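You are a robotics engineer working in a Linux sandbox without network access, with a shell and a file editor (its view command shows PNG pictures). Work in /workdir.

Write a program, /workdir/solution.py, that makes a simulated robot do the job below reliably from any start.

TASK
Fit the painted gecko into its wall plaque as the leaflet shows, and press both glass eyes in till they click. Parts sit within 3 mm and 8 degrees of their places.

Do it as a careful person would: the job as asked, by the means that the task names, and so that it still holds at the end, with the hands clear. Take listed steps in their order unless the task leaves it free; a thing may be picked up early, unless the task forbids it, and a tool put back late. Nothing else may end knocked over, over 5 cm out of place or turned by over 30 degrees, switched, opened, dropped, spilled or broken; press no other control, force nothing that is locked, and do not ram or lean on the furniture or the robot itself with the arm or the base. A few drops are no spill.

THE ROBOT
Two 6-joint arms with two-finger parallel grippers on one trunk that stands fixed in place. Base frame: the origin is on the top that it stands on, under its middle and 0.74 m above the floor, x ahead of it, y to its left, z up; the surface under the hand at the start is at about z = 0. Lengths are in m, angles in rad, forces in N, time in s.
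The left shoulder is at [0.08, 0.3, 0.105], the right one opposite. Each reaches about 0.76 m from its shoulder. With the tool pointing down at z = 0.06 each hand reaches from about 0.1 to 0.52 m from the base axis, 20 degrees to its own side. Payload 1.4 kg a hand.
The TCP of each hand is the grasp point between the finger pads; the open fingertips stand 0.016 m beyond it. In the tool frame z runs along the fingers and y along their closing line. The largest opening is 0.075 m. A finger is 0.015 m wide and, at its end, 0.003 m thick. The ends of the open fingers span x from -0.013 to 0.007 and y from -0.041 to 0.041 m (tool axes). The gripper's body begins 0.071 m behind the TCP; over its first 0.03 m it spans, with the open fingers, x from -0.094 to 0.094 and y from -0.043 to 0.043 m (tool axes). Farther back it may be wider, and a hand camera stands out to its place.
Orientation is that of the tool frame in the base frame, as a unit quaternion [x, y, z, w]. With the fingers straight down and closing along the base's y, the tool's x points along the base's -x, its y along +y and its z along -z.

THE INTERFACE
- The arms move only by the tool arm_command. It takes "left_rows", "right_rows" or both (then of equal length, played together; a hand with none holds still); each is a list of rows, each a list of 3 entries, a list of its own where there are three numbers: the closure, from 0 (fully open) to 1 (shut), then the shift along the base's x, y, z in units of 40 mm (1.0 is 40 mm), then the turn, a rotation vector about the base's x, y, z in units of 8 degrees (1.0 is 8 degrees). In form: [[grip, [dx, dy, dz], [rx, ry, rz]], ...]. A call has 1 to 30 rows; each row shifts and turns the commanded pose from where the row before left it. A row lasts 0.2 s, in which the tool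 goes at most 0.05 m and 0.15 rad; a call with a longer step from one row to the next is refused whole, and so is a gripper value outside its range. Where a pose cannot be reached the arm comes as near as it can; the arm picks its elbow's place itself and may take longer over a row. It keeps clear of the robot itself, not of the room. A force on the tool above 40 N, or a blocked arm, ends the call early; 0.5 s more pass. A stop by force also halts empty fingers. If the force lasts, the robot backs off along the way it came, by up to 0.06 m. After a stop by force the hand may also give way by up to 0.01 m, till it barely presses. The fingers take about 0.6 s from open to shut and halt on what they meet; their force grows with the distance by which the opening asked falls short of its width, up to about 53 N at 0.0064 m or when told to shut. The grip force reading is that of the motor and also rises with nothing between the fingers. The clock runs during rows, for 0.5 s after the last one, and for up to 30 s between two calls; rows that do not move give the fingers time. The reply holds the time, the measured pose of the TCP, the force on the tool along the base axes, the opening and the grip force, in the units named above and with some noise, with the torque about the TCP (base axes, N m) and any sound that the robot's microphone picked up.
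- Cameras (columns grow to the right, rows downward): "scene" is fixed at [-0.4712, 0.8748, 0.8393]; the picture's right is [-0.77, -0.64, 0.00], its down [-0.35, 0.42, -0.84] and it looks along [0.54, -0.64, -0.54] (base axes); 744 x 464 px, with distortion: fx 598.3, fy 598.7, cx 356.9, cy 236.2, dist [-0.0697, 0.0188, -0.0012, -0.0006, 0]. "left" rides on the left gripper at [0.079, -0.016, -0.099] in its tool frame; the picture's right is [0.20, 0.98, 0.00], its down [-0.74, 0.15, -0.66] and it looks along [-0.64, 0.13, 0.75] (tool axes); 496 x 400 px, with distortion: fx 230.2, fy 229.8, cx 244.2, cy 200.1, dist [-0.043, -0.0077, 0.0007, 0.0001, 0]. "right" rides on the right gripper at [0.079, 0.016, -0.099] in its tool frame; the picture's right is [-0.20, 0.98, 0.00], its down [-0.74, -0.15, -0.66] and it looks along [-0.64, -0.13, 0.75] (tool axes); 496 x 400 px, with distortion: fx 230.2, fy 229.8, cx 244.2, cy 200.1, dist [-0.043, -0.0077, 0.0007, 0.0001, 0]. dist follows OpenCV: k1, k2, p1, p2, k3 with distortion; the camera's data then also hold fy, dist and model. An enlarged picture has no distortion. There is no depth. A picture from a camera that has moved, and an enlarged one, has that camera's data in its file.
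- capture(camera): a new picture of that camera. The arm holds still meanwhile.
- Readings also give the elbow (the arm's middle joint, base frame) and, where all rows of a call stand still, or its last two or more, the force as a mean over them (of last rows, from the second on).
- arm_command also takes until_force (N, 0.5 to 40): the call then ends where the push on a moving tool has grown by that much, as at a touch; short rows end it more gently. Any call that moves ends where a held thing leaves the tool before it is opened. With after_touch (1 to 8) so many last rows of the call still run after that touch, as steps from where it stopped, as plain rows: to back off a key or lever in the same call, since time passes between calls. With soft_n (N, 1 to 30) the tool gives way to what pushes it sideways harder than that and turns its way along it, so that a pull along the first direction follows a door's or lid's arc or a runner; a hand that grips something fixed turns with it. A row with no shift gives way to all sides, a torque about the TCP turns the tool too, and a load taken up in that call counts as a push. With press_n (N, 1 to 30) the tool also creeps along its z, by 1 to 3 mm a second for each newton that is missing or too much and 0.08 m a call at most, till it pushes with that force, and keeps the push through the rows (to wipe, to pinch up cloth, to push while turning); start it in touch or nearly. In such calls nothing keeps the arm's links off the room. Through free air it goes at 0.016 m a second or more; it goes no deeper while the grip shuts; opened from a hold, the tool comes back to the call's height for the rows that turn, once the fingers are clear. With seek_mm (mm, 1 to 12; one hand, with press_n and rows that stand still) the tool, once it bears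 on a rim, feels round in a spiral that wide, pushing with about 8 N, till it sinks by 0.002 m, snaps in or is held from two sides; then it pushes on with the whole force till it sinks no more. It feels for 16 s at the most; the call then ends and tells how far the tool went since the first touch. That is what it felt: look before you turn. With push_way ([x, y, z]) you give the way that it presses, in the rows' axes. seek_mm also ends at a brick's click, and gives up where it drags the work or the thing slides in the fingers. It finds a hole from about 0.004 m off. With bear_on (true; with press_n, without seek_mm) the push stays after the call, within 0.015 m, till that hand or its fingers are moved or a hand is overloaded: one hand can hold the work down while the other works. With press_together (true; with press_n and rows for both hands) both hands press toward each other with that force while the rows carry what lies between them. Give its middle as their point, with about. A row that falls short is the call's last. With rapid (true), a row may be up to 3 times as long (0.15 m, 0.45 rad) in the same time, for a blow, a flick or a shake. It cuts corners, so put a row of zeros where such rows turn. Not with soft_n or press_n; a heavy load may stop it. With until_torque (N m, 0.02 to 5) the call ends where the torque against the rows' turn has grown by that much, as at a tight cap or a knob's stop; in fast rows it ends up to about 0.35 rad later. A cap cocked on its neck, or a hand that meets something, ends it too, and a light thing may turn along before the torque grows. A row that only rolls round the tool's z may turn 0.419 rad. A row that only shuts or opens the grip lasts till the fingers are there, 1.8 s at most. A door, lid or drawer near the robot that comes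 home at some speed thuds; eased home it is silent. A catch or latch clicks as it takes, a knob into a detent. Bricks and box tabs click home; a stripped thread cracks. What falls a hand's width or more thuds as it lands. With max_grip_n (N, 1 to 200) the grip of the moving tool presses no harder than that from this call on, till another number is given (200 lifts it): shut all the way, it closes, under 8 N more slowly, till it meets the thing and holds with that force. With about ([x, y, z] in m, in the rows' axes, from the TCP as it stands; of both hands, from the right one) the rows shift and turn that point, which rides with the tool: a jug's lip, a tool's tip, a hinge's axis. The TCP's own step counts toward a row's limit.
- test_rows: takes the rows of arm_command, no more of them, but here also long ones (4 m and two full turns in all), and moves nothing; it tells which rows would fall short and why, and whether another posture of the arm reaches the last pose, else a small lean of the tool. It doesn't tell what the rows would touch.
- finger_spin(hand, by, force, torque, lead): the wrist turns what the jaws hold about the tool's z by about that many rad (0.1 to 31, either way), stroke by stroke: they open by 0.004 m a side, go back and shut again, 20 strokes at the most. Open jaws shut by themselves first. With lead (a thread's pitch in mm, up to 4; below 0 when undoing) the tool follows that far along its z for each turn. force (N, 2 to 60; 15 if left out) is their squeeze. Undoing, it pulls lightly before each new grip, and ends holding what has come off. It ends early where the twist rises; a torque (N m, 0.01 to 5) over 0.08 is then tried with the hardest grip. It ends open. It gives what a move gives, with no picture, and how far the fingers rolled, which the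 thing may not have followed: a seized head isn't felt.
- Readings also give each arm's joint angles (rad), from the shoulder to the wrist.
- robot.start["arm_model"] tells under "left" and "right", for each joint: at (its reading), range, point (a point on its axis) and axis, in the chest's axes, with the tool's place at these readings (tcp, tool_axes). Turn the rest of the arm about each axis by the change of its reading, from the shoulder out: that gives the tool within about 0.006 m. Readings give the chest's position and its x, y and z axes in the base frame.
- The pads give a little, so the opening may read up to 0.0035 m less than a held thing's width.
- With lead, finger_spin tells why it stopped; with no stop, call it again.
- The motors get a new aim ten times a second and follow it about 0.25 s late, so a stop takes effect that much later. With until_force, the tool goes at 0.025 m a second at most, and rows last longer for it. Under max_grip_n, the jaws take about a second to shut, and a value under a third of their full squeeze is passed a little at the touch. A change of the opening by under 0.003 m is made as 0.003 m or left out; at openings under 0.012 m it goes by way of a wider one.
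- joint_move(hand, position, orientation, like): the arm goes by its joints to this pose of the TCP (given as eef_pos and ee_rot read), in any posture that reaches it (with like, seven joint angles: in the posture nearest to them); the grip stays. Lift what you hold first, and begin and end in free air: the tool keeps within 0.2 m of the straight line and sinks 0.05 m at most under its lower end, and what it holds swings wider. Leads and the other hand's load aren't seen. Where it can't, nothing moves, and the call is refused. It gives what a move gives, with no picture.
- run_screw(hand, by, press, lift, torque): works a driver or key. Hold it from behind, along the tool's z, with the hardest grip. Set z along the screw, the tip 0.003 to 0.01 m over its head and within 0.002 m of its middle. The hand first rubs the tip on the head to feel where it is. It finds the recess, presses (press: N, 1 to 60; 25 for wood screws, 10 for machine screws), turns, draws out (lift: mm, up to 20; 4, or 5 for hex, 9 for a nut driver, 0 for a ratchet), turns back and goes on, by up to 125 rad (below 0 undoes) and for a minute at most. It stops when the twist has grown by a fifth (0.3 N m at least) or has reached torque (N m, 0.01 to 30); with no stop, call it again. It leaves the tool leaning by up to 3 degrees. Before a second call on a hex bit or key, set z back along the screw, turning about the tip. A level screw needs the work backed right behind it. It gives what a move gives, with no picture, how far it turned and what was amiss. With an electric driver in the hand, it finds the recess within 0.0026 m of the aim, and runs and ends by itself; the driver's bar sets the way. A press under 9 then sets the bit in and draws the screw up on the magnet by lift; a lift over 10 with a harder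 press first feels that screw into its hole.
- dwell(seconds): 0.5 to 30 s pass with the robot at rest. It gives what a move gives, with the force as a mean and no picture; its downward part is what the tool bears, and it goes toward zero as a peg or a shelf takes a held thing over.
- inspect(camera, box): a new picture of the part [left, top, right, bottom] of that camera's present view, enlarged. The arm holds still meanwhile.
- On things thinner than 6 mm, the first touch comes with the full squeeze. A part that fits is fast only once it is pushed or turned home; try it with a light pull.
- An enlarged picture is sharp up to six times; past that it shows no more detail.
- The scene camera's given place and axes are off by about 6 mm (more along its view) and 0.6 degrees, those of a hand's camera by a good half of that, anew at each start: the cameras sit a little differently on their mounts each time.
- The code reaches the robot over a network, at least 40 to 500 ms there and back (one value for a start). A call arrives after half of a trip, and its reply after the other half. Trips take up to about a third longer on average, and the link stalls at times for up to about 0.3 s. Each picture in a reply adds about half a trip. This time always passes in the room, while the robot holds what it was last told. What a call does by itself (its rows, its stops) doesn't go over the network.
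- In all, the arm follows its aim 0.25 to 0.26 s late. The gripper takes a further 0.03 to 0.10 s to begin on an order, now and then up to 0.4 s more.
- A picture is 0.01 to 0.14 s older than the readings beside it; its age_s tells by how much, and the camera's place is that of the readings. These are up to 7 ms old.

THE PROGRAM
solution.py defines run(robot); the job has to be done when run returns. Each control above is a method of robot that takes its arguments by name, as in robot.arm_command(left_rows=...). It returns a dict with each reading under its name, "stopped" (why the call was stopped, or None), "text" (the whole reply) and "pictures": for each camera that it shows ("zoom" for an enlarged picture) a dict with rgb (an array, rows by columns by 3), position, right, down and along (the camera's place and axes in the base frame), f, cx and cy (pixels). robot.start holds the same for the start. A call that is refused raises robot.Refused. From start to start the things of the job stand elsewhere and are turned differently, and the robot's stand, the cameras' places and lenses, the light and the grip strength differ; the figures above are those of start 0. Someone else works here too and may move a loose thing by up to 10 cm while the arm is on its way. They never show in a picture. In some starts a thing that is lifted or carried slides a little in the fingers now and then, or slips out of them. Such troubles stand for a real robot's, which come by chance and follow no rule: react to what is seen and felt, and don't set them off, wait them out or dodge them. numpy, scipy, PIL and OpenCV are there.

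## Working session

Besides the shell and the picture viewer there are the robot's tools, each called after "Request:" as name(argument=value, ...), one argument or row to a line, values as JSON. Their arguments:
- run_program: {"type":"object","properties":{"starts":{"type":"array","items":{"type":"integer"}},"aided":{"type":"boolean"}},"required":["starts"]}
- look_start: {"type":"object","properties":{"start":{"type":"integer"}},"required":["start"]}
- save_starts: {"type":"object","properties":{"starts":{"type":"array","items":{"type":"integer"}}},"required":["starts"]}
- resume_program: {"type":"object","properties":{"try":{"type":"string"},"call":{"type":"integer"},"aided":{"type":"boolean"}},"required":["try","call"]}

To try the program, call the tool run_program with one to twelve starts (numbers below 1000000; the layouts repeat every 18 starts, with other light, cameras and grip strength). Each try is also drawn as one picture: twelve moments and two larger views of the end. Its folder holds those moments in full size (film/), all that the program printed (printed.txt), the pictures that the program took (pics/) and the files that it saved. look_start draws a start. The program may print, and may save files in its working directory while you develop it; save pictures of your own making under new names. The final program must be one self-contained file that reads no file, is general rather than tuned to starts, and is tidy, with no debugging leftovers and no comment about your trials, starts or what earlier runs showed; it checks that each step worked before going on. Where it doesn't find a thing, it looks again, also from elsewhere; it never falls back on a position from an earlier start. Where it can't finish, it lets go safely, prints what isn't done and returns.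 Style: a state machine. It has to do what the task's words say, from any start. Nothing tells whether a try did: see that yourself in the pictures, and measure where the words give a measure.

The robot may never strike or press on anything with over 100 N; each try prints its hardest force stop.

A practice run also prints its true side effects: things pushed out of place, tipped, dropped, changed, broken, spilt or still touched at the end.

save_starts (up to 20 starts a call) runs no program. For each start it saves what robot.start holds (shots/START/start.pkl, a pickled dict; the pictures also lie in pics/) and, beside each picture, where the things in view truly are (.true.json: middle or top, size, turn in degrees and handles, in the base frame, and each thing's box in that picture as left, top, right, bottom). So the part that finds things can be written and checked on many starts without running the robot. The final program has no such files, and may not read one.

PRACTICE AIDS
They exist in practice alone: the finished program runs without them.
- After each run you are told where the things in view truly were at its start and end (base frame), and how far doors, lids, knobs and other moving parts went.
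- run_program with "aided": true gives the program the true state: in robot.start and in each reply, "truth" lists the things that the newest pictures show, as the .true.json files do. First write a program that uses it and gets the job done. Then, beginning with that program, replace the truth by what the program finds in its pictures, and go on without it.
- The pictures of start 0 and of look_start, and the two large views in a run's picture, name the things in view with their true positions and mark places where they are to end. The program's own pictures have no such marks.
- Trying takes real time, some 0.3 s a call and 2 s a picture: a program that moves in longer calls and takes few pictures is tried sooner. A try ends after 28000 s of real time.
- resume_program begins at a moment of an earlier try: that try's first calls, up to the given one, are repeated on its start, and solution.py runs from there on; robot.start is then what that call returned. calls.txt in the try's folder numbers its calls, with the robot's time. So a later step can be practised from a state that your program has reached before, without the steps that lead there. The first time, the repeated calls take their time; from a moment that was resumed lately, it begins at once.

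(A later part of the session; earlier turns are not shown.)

Request:
run_program(
  starts=[1008,1009,1010,1011,1012,1013,1014,1015,1016,1017,1018,1019],
  aided=false,
)

```text
start 1008: the program ran to its end; ended at 710 s after 508 calls; force stops 0; side effects: none; picture: runs/028_start1008/film.png
truly, at the start (base frame, m): gecko plaque middle [0.325, -0.056, 0.008], turned -91.0 degrees; gecko body middle [0.383, 0.351, 0.018], turned -159.0 degrees; gecko head middle [0.175, -0.214, 0.008], turned -130.0 degrees; thick tail piece middle [0.251, -0.444, 0.018], turned -141.0 degrees; curled tail piece middle [0.24, 0.282, 0.018], turned 66.0 degrees; right front leg middle [0.42, -0.377, 0.018], turned -9.0 degrees; left front leg middle [0.335, 0.204, 0.018], turned -105.0 degrees; right hind leg middle [0.458, 0.26, 0.014], turned -96.0 degrees; left hind leg middle [0.299, -0.304, 0.018], turned -60.0 degrees; glass eye middle [0.41, 0.225, 0.021], turned -90.0 degrees; glass eye middle [0.279, 0.397, 0.006], turned -8.0 degrees; left gecko board middle [0.31, 0.245, 0.009], turned -90.0 degrees; right gecko board middle [0.306, -0.343, 0.005], turned -90.0 degrees; gecko leaflet middle [0.565, -0.034, 0.133], turned -91.0 degrees; left herb greenhouse board middle [0.45, 0.4, -0.282], turned -90.0 degrees
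truly, at the end (base frame, m): gecko plaque middle [0.325, -0.056, 0.008], turned -91.0 degrees; gecko body middle [0.324, -0.026, 0.018], turned -91.0 degrees; thick tail piece middle [0.328, -0.122, 0.018], turned -90.0 degrees; curled tail piece middle [0.288, -0.153, 0.018], turned -91.0 degrees; right front leg middle [0.372, 0.011, 0.018], turned -90.0 degrees; left front leg middle [0.284, 0.032, 0.018], turned -92.0 degrees; right hind leg middle [0.373, -0.067, 0.018], turned -91.0 degrees; left hind leg middle [0.284, -0.074, 0.018], turned -91.0 degrees; glass eye middle [0.324, 0.056, 0.029], turned 72.0 degrees; right gecko board middle [0.306, -0.343, 0.005], turned -90.0 degrees; left gecko board middle [0.31, 0.245, 0.009], turned -90.0 degrees
The gecko is in its plaque and both eyes are pressed home.

start 1009: the program ran to its end; ended at 614 s after 448 calls; force stops 0; side effects: none; picture: runs/028_start1009/film.png
truly, at the start (base frame, m): gecko plaque middle [0.32, 0.0, 0.008], turned -90.0 degrees; gecko body middle [0.305, 0.388, 0.018], turned 85.0 degrees; gecko head middle [0.175, -0.194, 0.016], turned -43.0 degrees; curled tail piece middle [0.162, 0.198, 0.014], turned 155.0 degrees; right front leg middle [0.358, -0.377, 0.018], turned -157.0 degrees; left front leg middle [0.335, 0.254, 0.018], turned -105.0 degrees; right hind leg middle [0.2, 0.305, 0.018], turned -136.0 degrees; left hind leg middle [0.303, -0.256, 0.018], turned -60.0 degrees; glass eye middle [0.41, 0.275, 0.021], turned -90.0 degrees; glass eye middle [0.189, 0.43, 0.006], turned -39.0 degrees; left gecko board middle [0.31, 0.295, 0.009], turned -90.0 degrees; right gecko board middle [0.31, -0.295, 0.005], turned -90.0 degrees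; gecko leaflet middle [0.572, -0.023, 0.133], turned -91.0 degrees
truly, at the end (base frame, m): gecko plaque middle [0.32, 0.0, 0.008], turned -90.0 degrees; gecko body middle [0.318, 0.03, 0.018], turned -90.0 degrees; gecko head middle [0.327, 0.111, 0.018], turned -92.0 degrees; thick tail piece middle [0.323, -0.066, 0.018], turned -90.0 degrees; curled tail piece middle [0.283, -0.098, 0.018], turned -90.0 degrees; right front leg middle [0.366, 0.068, 0.018], turned -90.0 degrees; left front leg middle [0.278, 0.087, 0.018], turned -90.0 degrees; right hind leg middle [0.369, -0.011, 0.018], turned -90.0 degrees; left hind leg middle [0.279, -0.019, 0.018], turned -90.0 degrees; glass eye middle [0.317, 0.111, 0.029], turned 81.0 degrees; glass eye middle [0.338, 0.11, 0.029], turned -171.0 degrees; left gecko board middle [0.31, 0.295, 0.009], turned -90.0 degrees; right gecko board middle [0.31, -0.295, 0.005], turned -90.0 degrees
The gecko is in its plaque and both eyes are pressed home.

start 1010: the program ran to its end; ended at 573 s after 459 calls; force stops 0; side effects: none; picture: runs/028_start1010/film.png
truly, at the start (base frame, m): gecko plaque middle [0.379, -0.045, 0.008], turned -92.0 degrees; gecko body middle [0.266, 0.23, 0.018], turned -143.0 degrees; gecko head middle [0.45, -0.364, 0.018], turned 112.0 degrees; thick tail piece middle [0.333, -0.434, 0.018], turned 106.0 degrees; curled tail piece middle [0.285, 0.375, 0.008], turned 158.0 degrees; right front leg middle [0.532, -0.343, 0.008], turned -159.0 degrees; left front leg middle [0.385, 0.204, 0.018], turned -105.0 degrees; right hind leg middle [0.528, 0.298, 0.008], turned 32.0 degrees; left hind leg middle [0.353, -0.306, 0.018], turned -60.0 degrees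; glass eye middle [0.46, 0.225, 0.021], turned -90.0 degrees; glass eye middle [0.515, 0.455, 0.006], turned -99.0 degrees; left gecko board middle [0.36, 0.245, 0.009], turned -90.0 degrees; right gecko board middle [0.36, -0.345, 0.005], turned -90.0 degrees; gecko leaflet middle [0.623, -0.022, 0.133], turned -92.0 degrees
truly, at the end (base frame, m): gecko plaque middle [0.379, -0.045, 0.008], turned -92.0 degrees; gecko body middle [0.379, -0.014, 0.018], turned -92.0 degrees; gecko head middle [0.39, 0.067, 0.018], turned -92.0 degrees; thick tail piece middle [0.38, -0.11, 0.018], turned -92.0 degrees; curled tail piece middle [0.339, -0.141, 0.018], turned -92.0 degrees; right front leg middle [0.428, 0.022, 0.018], turned -92.0 degrees; left front leg middle [0.341, 0.044, 0.018], turned -92.0 degrees; right hind leg middle [0.428, -0.056, 0.018], turned -92.0 degrees; left hind leg middle [0.339, -0.063, 0.018], turned -93.0 degrees; right gecko board middle [0.36, -0.345, 0.005], turned -90.0 degrees
The gecko is in its plaque and both eyes are pressed home.

start 1011: the program ran to its end; ended at 686 s after 534 calls; force stops 0; side effects: none; picture: runs/028_start1011/film.png
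truly, at the start (base frame, m): gecko plaque middle [0.375, -0.057, 0.008], turned -89.0 degrees; gecko body middle [0.493, 0.282, 0.018], turned 176.0 degrees; gecko head middle [0.516, -0.452, 0.008], turned 65.0 degrees; thick tail piece middle [0.235, -0.404, 0.018], turned -122.0 degrees; curled tail piece middle [0.244, 0.293, 0.018], turned 4.0 degrees; right front leg middle [0.198, -0.313, 0.008], turned -59.0 degrees; left front leg middle [0.385, 0.204, 0.018], turned -105.0 degrees; right hind leg middle [0.253, 0.388, 0.008], turned -51.0 degrees; left hind leg middle [0.353, -0.306, 0.018], turned -60.0 degrees; glass eye middle [0.46, 0.225, 0.021], turned -90.0 degrees; glass eye middle [0.304, 0.184, 0.016], turned 64.0 degrees; left gecko board middle [0.36, 0.245, 0.009], turned -90.0 degrees; right gecko board middle [0.36, -0.345, 0.005], turned -90.0 degrees; gecko leaflet middle [0.633, -0.039, 0.133], turned -90.0 degrees
truly, at the end (base frame, m): gecko plaque middle [0.375, -0.057, 0.008], turned -89.0 degrees; gecko body middle [0.374, -0.026, 0.018], turned -90.0 degrees; thick tail piece middle [0.379, -0.123, 0.018], turned -89.0 degrees; curled tail piece middle [0.34, -0.154, 0.018], turned -90.0 degrees; right front leg middle [0.421, 0.012, 0.018], turned -90.0 degrees; left front leg middle [0.333, 0.03, 0.018], turned -89.0 degrees; right hind leg middle [0.424, -0.067, 0.018], turned -89.0 degrees; left hind leg middle [0.335, -0.076, 0.018], turned -89.0 degrees; right gecko board middle [0.36, -0.345, 0.005], turned -90.0 degrees; left gecko board middle [0.36, 0.245, 0.009], turned -90.0 degrees
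The gecko is in its plaque and both eyes are pressed home.

start 1012: the program ran to its end; ended at 628 s after 521 calls; force stops 0; side effects: none; picture: runs/028_start1012/film.png
truly, at the start (base frame, m): gecko plaque middle [0.37, 0.0, 0.008], turned -90.0 degrees; gecko body middle [0.356, 0.396, 0.018], turned 98.0 degrees; gecko head middle [0.189, -0.352, 0.008], turned -135.0 degrees; thick tail piece middle [0.449, -0.202, 0.018], turned -3.0 degrees; curled tail piece middle [0.304, 0.263, 0.018], turned 101.0 degrees; right front leg middle [0.352, -0.369, 0.018], turned -164.0 degrees; left front leg middle [0.385, 0.254, 0.018], turned -105.0 degrees; right hind leg middle [0.274, 0.394, 0.018], turned -91.0 degrees; left hind leg middle [0.353, -0.256, 0.018], turned -60.0 degrees; glass eye middle [0.46, 0.275, 0.021], turned -90.0 degrees; glass eye middle [0.442, 0.17, 0.006], turned -31.0 degrees; right gecko board middle [0.36, -0.295, 0.005], turned -90.0 degrees; left gecko board middle [0.36, 0.295, 0.009], turned -90.0 degrees; gecko leaflet middle [0.614, 0.014, 0.133], turned -93.0 degrees
truly, at the end (base frame, m): gecko plaque middle [0.37, 0.0, 0.008], turned -90.0 degrees; gecko body middle [0.368, 0.031, 0.018], turned -91.0 degrees; gecko head middle [0.377, 0.112, 0.018], turned -90.0 degrees; thick tail piece middle [0.374, -0.065, 0.018], turned -88.0 degrees; curled tail piece middle [0.334, -0.098, 0.018], turned -90.0 degrees; right front leg middle [0.416, 0.067, 0.018], turned -90.0 degrees; left front leg middle [0.328, 0.087, 0.018], turned -90.0 degrees; right hind leg middle [0.419, -0.01, 0.018], turned -91.0 degrees; left hind leg middle [0.33, -0.019, 0.018], turned -90.0 degrees; right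 gecko board middle [0.36, -0.295, 0.005], turned -90.0 degrees; left gecko board middle [0.36, 0.295, 0.009], turned -90.0 degrees
The gecko is in its plaque and both eyes are pressed home.

start 1013: the program ran to its end; ended at 640 s after 472 calls; force stops 0; side effects: none; picture: runs/028_start1013/film.png
truly, at the start (base frame, m): gecko plaque middle [0.302, 0.012, 0.008], turned -94.0 degrees; gecko body middle [0.384, 0.425, 0.015], turned -82.0 degrees; gecko head middle [0.408, -0.271, 0.018], turned -111.0 degrees; thick tail piece middle [0.233, -0.407, 0.017], turned 92.0 degrees; curled tail piece middle [0.158, 0.222, 0.014], turned -75.0 degrees; right front leg middle [0.307, -0.4, 0.018], turned 106.0 degrees; left front leg middle [0.335, 0.254, 0.018], turned -105.0 degrees; right hind leg middle [0.173, 0.386, 0.015], turned 56.0 degrees; left hind leg middle [0.303, -0.256, 0.018], turned -60.0 degrees; glass eye middle [0.41, 0.275, 0.021], turned -90.0 degrees; glass eye middle [0.441, -0.024, 0.006], turned 109.0 degrees; left gecko board middle [0.31, 0.295, 0.009], turned -90.0 degrees; right gecko board middle [0.31, -0.295, 0.005], turned -90.0 degrees; gecko leaflet middle [0.567, 0.035, 0.133], turned -91.0 degrees
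truly, at the end (base frame, m): gecko plaque middle [0.302, 0.012, 0.008], turned -94.0 degrees; gecko body middle [0.302, 0.042, 0.018], turned -94.0 degrees; gecko head middle [0.316, 0.122, 0.018], turned -96.0 degrees; thick tail piece middle [0.301, -0.054, 0.018], turned -94.0 degrees; curled tail piece middle [0.258, -0.083, 0.018], turned -94.0 degrees; right front leg middle [0.353, 0.077, 0.018], turned -94.0 degrees; left front leg middle [0.267, 0.102, 0.018], turned -94.0 degrees; right hind leg middle [0.35, -0.002, 0.018], turned -94.0 degrees; left hind leg middle [0.26, -0.004, 0.018], turned -94.0 degrees; glass eye middle [0.307, 0.123, 0.029], turned -163.0 degrees; glass eye middle [0.328, 0.121, 0.029], turned -160.0 degrees; left gecko board middle [0.31, 0.295, 0.009], turned -90.0 degrees; right gecko board middle [0.31, -0.295, 0.005], turned -90.0 degrees
The gecko is in its plaque and both eyes are pressed home.

start 1014: the program ran to its end; ended at 634 s after 482 calls; force stops 0; side effects: none; picture: runs/028_start1014/film.png
truly, at the start (base frame, m): gecko plaque middle [0.355, 0.042, 0.008], turned -96.0 degrees; gecko body middle [0.187, 0.193, 0.008], turned 84.0 degrees; gecko head middle [0.384, -0.392, 0.008], turned 95.0 degrees; thick tail piece middle [0.241, -0.309, 0.018], turned 135.0 degrees; curled tail piece middle [0.272, 0.342, 0.018], turned 3.0 degrees; right front leg middle [0.465, -0.38, 0.008], turned -55.0 degrees; left front leg middle [0.385, 0.304, 0.018], turned -105.0 degrees; right hind leg middle [0.368, 0.471, 0.013], turned 156.0 degrees; left hind leg middle [0.353, -0.206, 0.018], turned -60.0 degrees; glass eye middle [0.46, 0.325, 0.021], turned -90.0 degrees; glass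 eye middle [0.277, 0.442, 0.016], turned -13.0 degrees; left gecko board middle [0.36, 0.345, 0.009], turned -90.0 degrees; right gecko board middle [0.36, -0.245, 0.005], turned -90.0 degrees; gecko leaflet middle [0.616, 0.054, 0.133], turned -90.0 degrees
truly, at the end (base frame, m): gecko plaque middle [0.355, 0.042, 0.008], turned -96.0 degrees; gecko body middle [0.357, 0.073, 0.018], turned -97.0 degrees; gecko head middle [0.374, 0.153, 0.018], turned -96.0 degrees; thick tail piece middle [0.352, -0.023, 0.018], turned -96.0 degrees; curled tail piece middle [0.308, -0.05, 0.018], turned -96.0 degrees; right front leg middle [0.408, 0.105, 0.018], turned -96.0 degrees; left front leg middle [0.324, 0.133, 0.018], turned -96.0 degrees; right hind leg middle [0.403, 0.027, 0.018], turned -96.0 degrees; left hind leg middle [0.312, 0.027, 0.018], turned -96.0 degrees; glass eye middle [0.385, 0.151, 0.029], turned -131.0 degrees; glass eye middle [0.364, 0.154, 0.029], turned -168.0 degrees; left gecko board middle [0.36, 0.345, 0.009], turned -90.0 degrees; right gecko board middle [0.36, -0.245, 0.005], turned -90.0 degrees
The gecko is in its plaque and both eyes are pressed home.

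start 1015: the program ran to its end; ended at 714 s after 580 calls; force stops 0; side effects: none; picture: runs/028_start1015/film.png
truly, at the start (base frame, m): gecko plaque middle [0.378, 0.05, 0.008], turned -88.0 degrees; gecko body middle [0.432, 0.435, 0.018], turned -138.0 degrees; gecko head middle [0.515, -0.339, 0.008], turned -51.0 degrees; thick tail piece middle [0.203, -0.185, 0.012], turned 131.0 degrees; curled tail piece middle [0.22, 0.151, 0.008], turned 20.0 degrees; right front leg middle [0.351, -0.338, 0.018], turned -26.0 degrees; left front leg middle [0.385, 0.304, 0.018], turned -105.0 degrees; right hind leg middle [0.522, 0.31, 0.008], turned 125.0 degrees; left hind leg middle [0.353, -0.206, 0.018], turned -60.0 degrees; glass eye middle [0.46, 0.325, 0.021], turned -90.0 degrees; glass eye middle [0.278, 0.493, 0.006], turned -150.0 degrees; left gecko board middle [0.36, 0.345, 0.009], turned -90.0 degrees; right gecko board middle [0.36, -0.245, 0.005], turned -90.0 degrees; gecko leaflet middle [0.626, 0.035, 0.133], turned -87.0 degrees
truly, at the end (base frame, m): gecko plaque middle [0.379, 0.05, 0.008], turned -88.0 degrees; gecko body middle [0.376, 0.081, 0.018], turned -88.0 degrees; gecko head middle [0.381, 0.162, 0.018], turned -88.0 degrees; thick tail piece middle [0.385, -0.015, 0.018], turned -86.0 degrees; curled tail piece middle [0.347, -0.048, 0.018], turned -88.0 degrees; right front leg middle [0.422, 0.119, 0.018], turned -87.0 degrees; left front leg middle [0.333, 0.136, 0.018], turned -87.0 degrees; right hind leg middle [0.427, 0.042, 0.018], turned -87.0 degrees; left hind leg middle [0.339, 0.028, 0.018], turned -88.0 degrees; glass eye middle [0.393, 0.162, 0.029], turned -112.0 degrees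; glass eye middle [0.372, 0.161, 0.029], turned -143.0 degrees; left gecko board middle [0.36, 0.345, 0.009], turned -90.0 degrees; right gecko board middle [0.36, -0.245, 0.005], turned -90.0 degrees
The gecko is in its plaque and both eyes are pressed home.

start 1016: the program ran to its end; ended at 660 s after 530 calls; force stops 0; side effects: none; picture: runs/028_start1016/film.png
truly, at the start (base frame, m): gecko plaque middle [0.351, 0.058, 0.008], turned -90.0 degrees; gecko body middle [0.466, 0.415, 0.018], turned -16.0 degrees; gecko head middle [0.44, -0.151, 0.018], turned -44.0 degrees; thick tail piece middle [0.211, -0.153, 0.015], turned 64.0 degrees; curled tail piece middle [0.241, 0.488, 0.008], turned -22.0 degrees; right front leg middle [0.445, -0.328, 0.018], turned -52.0 degrees; left front leg middle [0.385, 0.304, 0.018], turned -105.0 degrees; right hind leg middle [0.19, 0.234, 0.008], turned 11.0 degrees; left hind leg middle [0.353, -0.206, 0.018], turned -60.0 degrees; glass eye middle [0.46, 0.325, 0.021], turned -90.0 degrees; glass eye middle [0.348, 0.133, 0.016], turned 4.0 degrees; left gecko board middle [0.36, 0.345, 0.009], turned -90.0 degrees; right gecko board middle [0.36, -0.245, 0.005], turned -90.0 degrees; gecko leaflet middle [0.61, 0.043, 0.133], turned -91.0 degrees
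truly, at the end (base frame, m): gecko plaque middle [0.351, 0.058, 0.008], turned -90.0 degrees; gecko body middle [0.349, 0.088, 0.018], turned -91.0 degrees; gecko head middle [0.357, 0.169, 0.018], turned -90.0 degrees; thick tail piece middle [0.354, -0.008, 0.018], turned -90.0 degrees; right front leg middle [0.397, 0.125, 0.018], turned -90.0 degrees; left front leg middle [0.309, 0.145, 0.018], turned -90.0 degrees; right hind leg middle [0.399, 0.047, 0.018], turned -90.0 degrees; left hind leg middle [0.31, 0.038, 0.018], turned -90.0 degrees; glass eye middle [0.369, 0.169, 0.029], turned -124.0 degrees; glass eye middle [0.348, 0.169, 0.029], turned -178.0 degrees; left gecko board middle [0.36, 0.345, 0.009], turned -90.0 degrees
The gecko is in its plaque and both eyes are pressed home.

start 1017: the program ran to its end; ended at 688 s after 516 calls; force stops 0; side effects: none; picture: runs/028_start1017/film.png
truly, at the start (base frame, m): gecko plaque middle [0.329, -0.064, 0.008], turned -88.0 degrees; gecko body middle [0.461, 0.309, 0.013], turned -87.0 degrees; gecko head middle [0.468, -0.394, 0.012], turned -150.0 degrees; thick tail piece middle [0.178, -0.206, 0.008], turned 82.0 degrees; curled tail piece middle [0.322, 0.384, 0.008], turned 37.0 degrees; right front leg middle [0.392, -0.487, 0.008], turned 63.0 degrees; left front leg middle [0.335, 0.204, 0.018], turned -105.0 degrees; right hind leg middle [0.146, 0.141, 0.008], turned 88.0 degrees; left hind leg middle [0.303, -0.306, 0.018], turned -60.0 degrees; glass eye middle [0.41, 0.225, 0.021], turned -90.0 degrees; glass eye middle [0.454, 0.1, 0.006], turned -77.0 degrees; left gecko board middle [0.31, 0.245, 0.009], turned -90.0 degrees; right gecko board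 middle [0.31, -0.345, 0.005], turned -90.0 degrees; gecko leaflet middle [0.564, -0.063, 0.133], turned -89.0 degrees
truly, at the end (base frame, m): gecko plaque middle [0.329, -0.064, 0.008], turned -88.0 degrees; gecko body middle [0.326, -0.033, 0.018], turned -88.0 degrees; gecko head middle [0.332, 0.048, 0.018], turned -89.0 degrees; thick tail piece middle [0.335, -0.13, 0.018], turned -88.0 degrees; curled tail piece middle [0.296, -0.162, 0.018], turned -88.0 degrees; right front leg middle [0.372, 0.005, 0.018], turned -88.0 degrees; left front leg middle [0.284, 0.022, 0.018], turned -88.0 degrees; right hind leg middle [0.377, -0.073, 0.018], turned -88.0 degrees; left hind leg middle [0.289, -0.085, 0.018], turned -88.0 degrees; glass eye middle [0.323, 0.047, 0.029], turned 60.0 degrees; right gecko board middle [0.31, -0.345, 0.005], turned -90.0 degrees; left gecko board middle [0.31, 0.245, 0.009], turned -90.0 degrees
The gecko is in its plaque and both eyes are pressed home.

start 1018: the program ran to its end; ended at 664 s after 539 calls; force stops 0; side effects: none; picture: runs/028_start1018/film.png
truly, at the start (base frame, m): gecko plaque middle [0.378, 0.103, 0.008], turned -87.0 degrees; gecko body middle [0.326, 0.518, 0.015], turned 129.0 degrees; gecko head middle [0.489, -0.258, 0.018], turned -154.0 degrees; thick tail piece middle [0.231, -0.243, 0.018], turned -124.0 degrees; curled tail piece middle [0.305, 0.339, 0.018], turned -76.0 degrees; right front leg middle [0.222, -0.116, 0.016], turned -116.0 degrees; left front leg middle [0.385, 0.354, 0.018], turned -105.0 degrees; right hind leg middle [0.191, 0.226, 0.008], turned 78.0 degrees; left hind leg middle [0.353, -0.156, 0.018], turned -60.0 degrees;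 glass eye middle [0.133, 0.212, 0.006], turned -139.0 degrees; left gecko board middle [0.36, 0.395, 0.009], turned -90.0 degrees; right gecko board middle [0.36, -0.195, 0.005], turned -90.0 degrees; gecko leaflet middle [0.627, 0.128, 0.133], turned -89.0 degrees
truly, at the end (base frame, m): gecko plaque middle [0.378, 0.103, 0.008], turned -87.0 degrees; gecko body middle [0.375, 0.133, 0.018], turned -86.0 degrees; gecko head middle [0.378, 0.215, 0.018], turned -87.0 degrees; thick tail piece middle [0.386, 0.038, 0.018], turned -86.0 degrees; curled tail piece middle [0.348, 0.004, 0.018], turned -87.0 degrees; right front leg middle [0.42, 0.173, 0.018], turned -87.0 degrees; left front leg middle [0.332, 0.187, 0.018], turned -87.0 degrees; right hind leg middle [0.427, 0.095, 0.018], turned -87.0 degrees; left hind leg middle [0.339, 0.081, 0.018], turned -87.0 degrees; glass eye middle [0.39, 0.215, 0.029], turned -123.0 degrees; glass eye middle [0.369, 0.214, 0.029], turned -171.0 degrees; left gecko board middle [0.36, 0.395, 0.009], turned -90.0 degrees
The gecko is in its plaque and both eyes are pressed home.

start 1019: the program ran to its end; ended at 759 s after 535 calls; force stops 0; side effects: none; picture: runs/028_start1019/film.png
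truly, at the start (base frame, m): gecko plaque middle [0.377, 0.042, 0.008], turned -92.0 degrees; gecko body middle [0.443, 0.434, 0.018], turned -45.0 degrees; gecko head middle [0.244, -0.269, 0.018], turned 93.0 degrees; thick tail piece middle [0.251, -0.343, 0.018], turned 5.0 degrees; curled tail piece middle [0.553, 0.349, 0.008], turned -26.0 degrees; right front leg middle [0.511, -0.274, 0.013], turned -72.0 degrees; left front leg middle [0.385, 0.304, 0.018], turned -105.0 degrees; right hind leg middle [0.262, 0.431, 0.018], turned -63.0 degrees; left hind leg middle [0.353, -0.206, 0.018], turned -60.0 degrees; glass eye middle [0.46, 0.325, 0.021], turned -90.0 degrees; glass eye middle [0.481, 0.584, 0.006], turned -43.0 degrees; left gecko board middle [0.36, 0.345, 0.009], turned -90.0 degrees; right gecko board middle [0.36, -0.245, 0.005], turned -90.0 degrees; gecko leaflet middle [0.637, 0.043, 0.133], turned -90.0 degrees
truly, at the end (base frame, m): gecko plaque middle [0.377, 0.042, 0.008], turned -92.0 degrees; gecko body middle [0.377, 0.073, 0.018], turned -92.0 degrees; gecko head middle [0.387, 0.153, 0.018], turned -93.0 degrees; thick tail piece middle [0.379, -0.023, 0.018], turned -91.0 degrees; curled tail piece middle [0.338, -0.054, 0.018], turned -92.0 degrees; right front leg middle [0.425, 0.108, 0.018], turned -91.0 degrees; left front leg middle [0.338, 0.131, 0.018], turned -92.0 degrees; right hind leg middle [0.426, 0.03, 0.018], turned -91.0 degrees; left hind leg middle [0.336, 0.024, 0.018], turned -92.0 degrees; glass eye middle [0.399, 0.152, 0.029], turned -116.0 degrees; glass eye middle [0.378, 0.153, 0.029], turned -162.0 degrees; left gecko board middle [0.36, 0.345, 0.009], turned -90.0 degrees
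The gecko is in its plaque and both eyes are pressed home.
```

```bash
cd /workdir; ls runs/028_start1010 runs/028_start1010/film; ls runs/028_start1010/pics | tail -24; tail -32 runs/028_start1010/calls.txt | cut -c1-200; grep -c -i snap runs/028_*/calls.txt; cat runs/028_start1010/printed.txt
```

```text
runs/028_start1010:
calls.txt
film
film.png
pics
printed.txt
solution.py

runs/028_start1010/film:
00_0s.png
01_9s.png
02_46s.png
03_71s.png
04_106s.png
05_134s.png
06_192s.png
07_243s.png
08_334s.png
09_412s.png
10_539s.png
11_573s.png
472_zoom.json
472_zoom.png
480_zoom.json
480_zoom.png
483_zoom.json
483_zoom.png
485_zoom.json
485_zoom.png
496_zoom.json
496_zoom.png
497_zoom.json
497_zoom.png
498_zoom.json
498_zoom.png
499_zoom.json
499_zoom.png
500_zoom.json
500_zoom.png
501_zoom.json
501_zoom.png
502_zoom.json
502_zoom.png
503_zoom.json
503_zoom.png
428 538.7 s arm_command
429 540.9 s arm_command
430 542.1 s arm_command
431 543.5 s arm_command
432 544.9 s arm_command
433 546.2 s arm_command
434 546.4 s inspect
435 546.6 s test_rows
436 547.6 s arm_command
437 547.7 s inspect
438 549.4 s arm_command
439 549.5 s inspect
440 550.8 s arm_command
441 552.2 s arm_command
442 554.4 s arm_command
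443 556.4 s arm_command
444 558.6 s arm_command
445 560.4 s arm_command
446 561.9 s arm_command
447 563.3 s arm_command
448 563.5 s test_rows
449 565.5 s arm_command
450 565.5 s inspect
451 565.9 s inspect
452 566.1 s inspect
453 566.4 s inspect
454 566.6 s inspect
455 566.8 s inspect
456 567.0 s inspect
457 567.2 s inspect
458 567.5 s test_rows
459 573.3 s arm_command
runs/028_start1008/calls.txt:0
runs/028_start1009/calls.txt:0
runs/028_start1010/calls.txt:0
runs/028_start1011/calls.txt:0
runs/028_start1012/calls.txt:0
runs/028_start1013/calls.txt:0
runs/028_start1014/calls.txt:0
runs/028_start1015/calls.txt:0
runs/028_start1016/calls.txt:0
runs/028_start1017/calls.txt:0
runs/028_start1018/calls.txt:0
runs/028_start1019/calls.txt:0
The gecko is in its plaque and both eyes are pressed home.
```

View /workdir/runs/028_start1010/film.png

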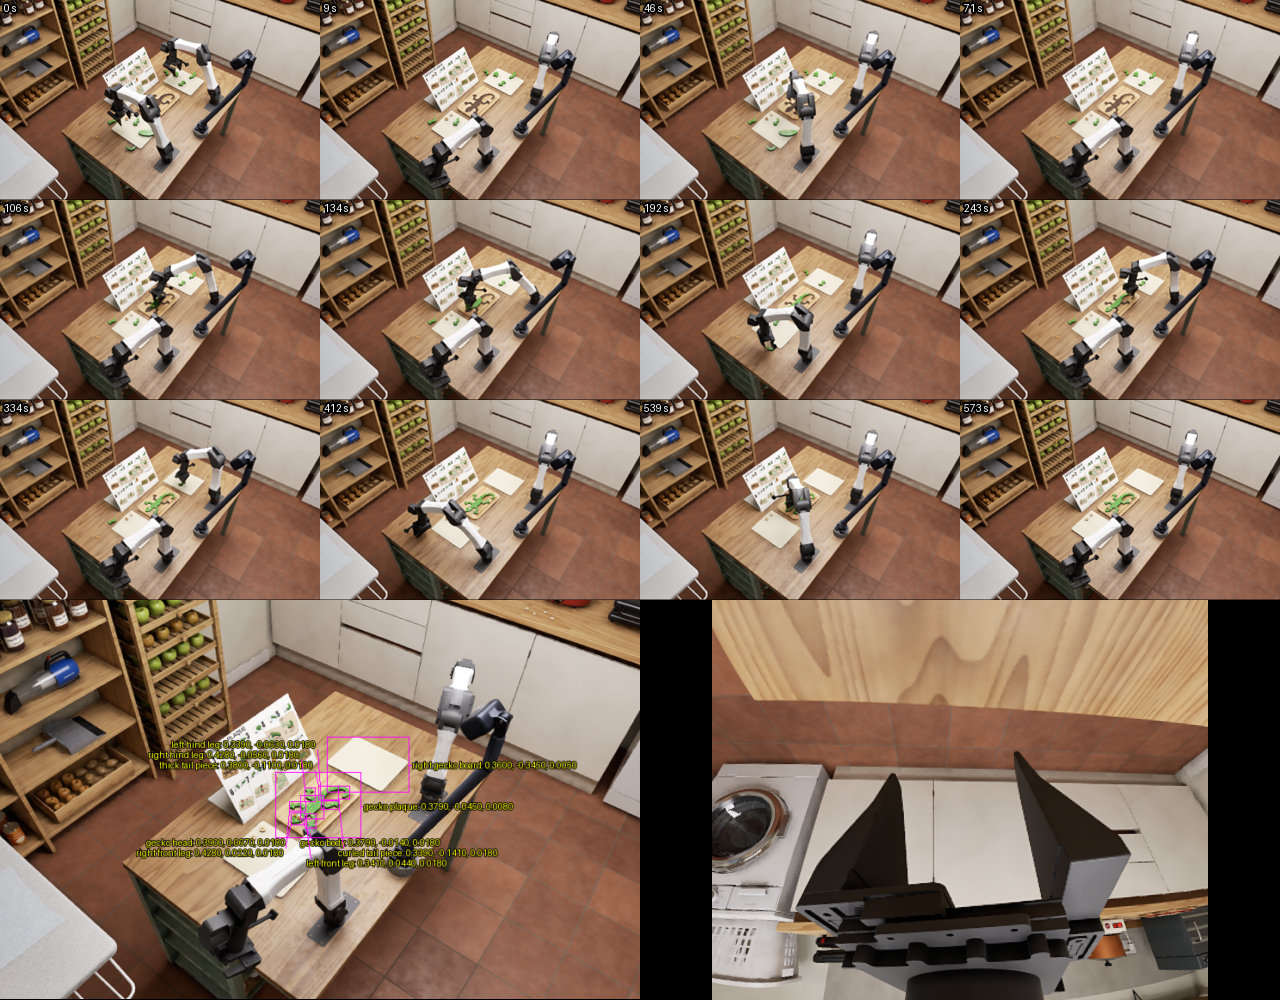

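```bash
cd /workdir; cat > dev/endcheck.py <<'E'
"""endcheck.py out.png runs...: the head's last close-up of each run, and its presses from calls.txt"""
import sys,glob,re,cv2,numpy as np
ims=[]
for r in sys.argv[2:]:
    z=sorted(glob.glob(r+'/pics/*_zoom.png'),key=lambda f:int(f.split('/')[-1].split('_')[0]))
    im=cv2.resize(cv2.imread(z[-7]),(400,323),interpolation=cv2.INTER_AREA)
    cv2.putText(im,r.split('start')[-1],(5,20),0,.7,(255,0,255),2);ims.append(im)
    rows=[l.split() for l in open(r+'/calls.txt') if l[0].isdigit()]
    t=np.array([float(x[1]) for x in rows]);k=''.join({'arm_command':'a','inspect':'i','capture':'c','test_rows':'t'}[x[3]] for x in rows)
    out=[]
    for m in re.finditer(r'ta+[ic]+a[ic]+(a{6,})(.)',k):
        d=np.diff(t)[m.start(1)-1:m.end(1)-1]
        n=int((d[2:-3]>1.7).sum())
        if m.start()>len(k)*.6 and n==len(d)-5: out.append('call %d: %d pushes, then %s'%(m.start(),n,{'t':'no look (click heard)'}.get(m.group(2),'a look (no click)')))
    print(r.split('/')[-1],' | '.join(out))
ims+=[np.zeros_like(ims[0])]*(-len(ims)%4)
cv2.imwrite(sys.argv[1],np.vstack([np.hstack(ims[i:i+4]) for i in range(0,len(ims),4)]))
E
python3 dev/endcheck.py v/a.png runs/028_*
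```

```text
028_start1008 call 436: 4 pushes, then no look (click heard) | call 482: 4 pushes, then no look (click heard)
028_start1009 call 356: 5 pushes, then a look (no click) | call 372: 4 pushes, then no look (click heard)
028_start1010 call 393: 3 pushes, then no look (click heard) | call 434: 3 pushes, then no look (click heard)
028_start1011 call 464: 6 pushes, then no look (click heard) | call 509: 3 pushes, then no look (click heard)
028_start1012 call 447: 4 pushes, then no look (click heard)
028_start1013 call 440: 4 pushes, then no look (click heard)
028_start1014 call 456: 4 pushes, then no look (click heard)
028_start1015 call 495: 6 pushes, then no look (click heard) | call 551: 4 pushes, then no look (click heard)
028_start1016 call 459: 4 pushes, then no look (click heard) | call 504: 4 pushes, then no look (click heard)
028_start1017 call 444: 5 pushes, then no look (click heard) | call 490: 4 pushes, then no look (click heard)
028_start1018 call 462: 6 pushes, then no look (click heard)
028_start1019 call 448: 4 pushes, then no look (click heard) | call 502: 4 pushes, then no look (click heard)
```

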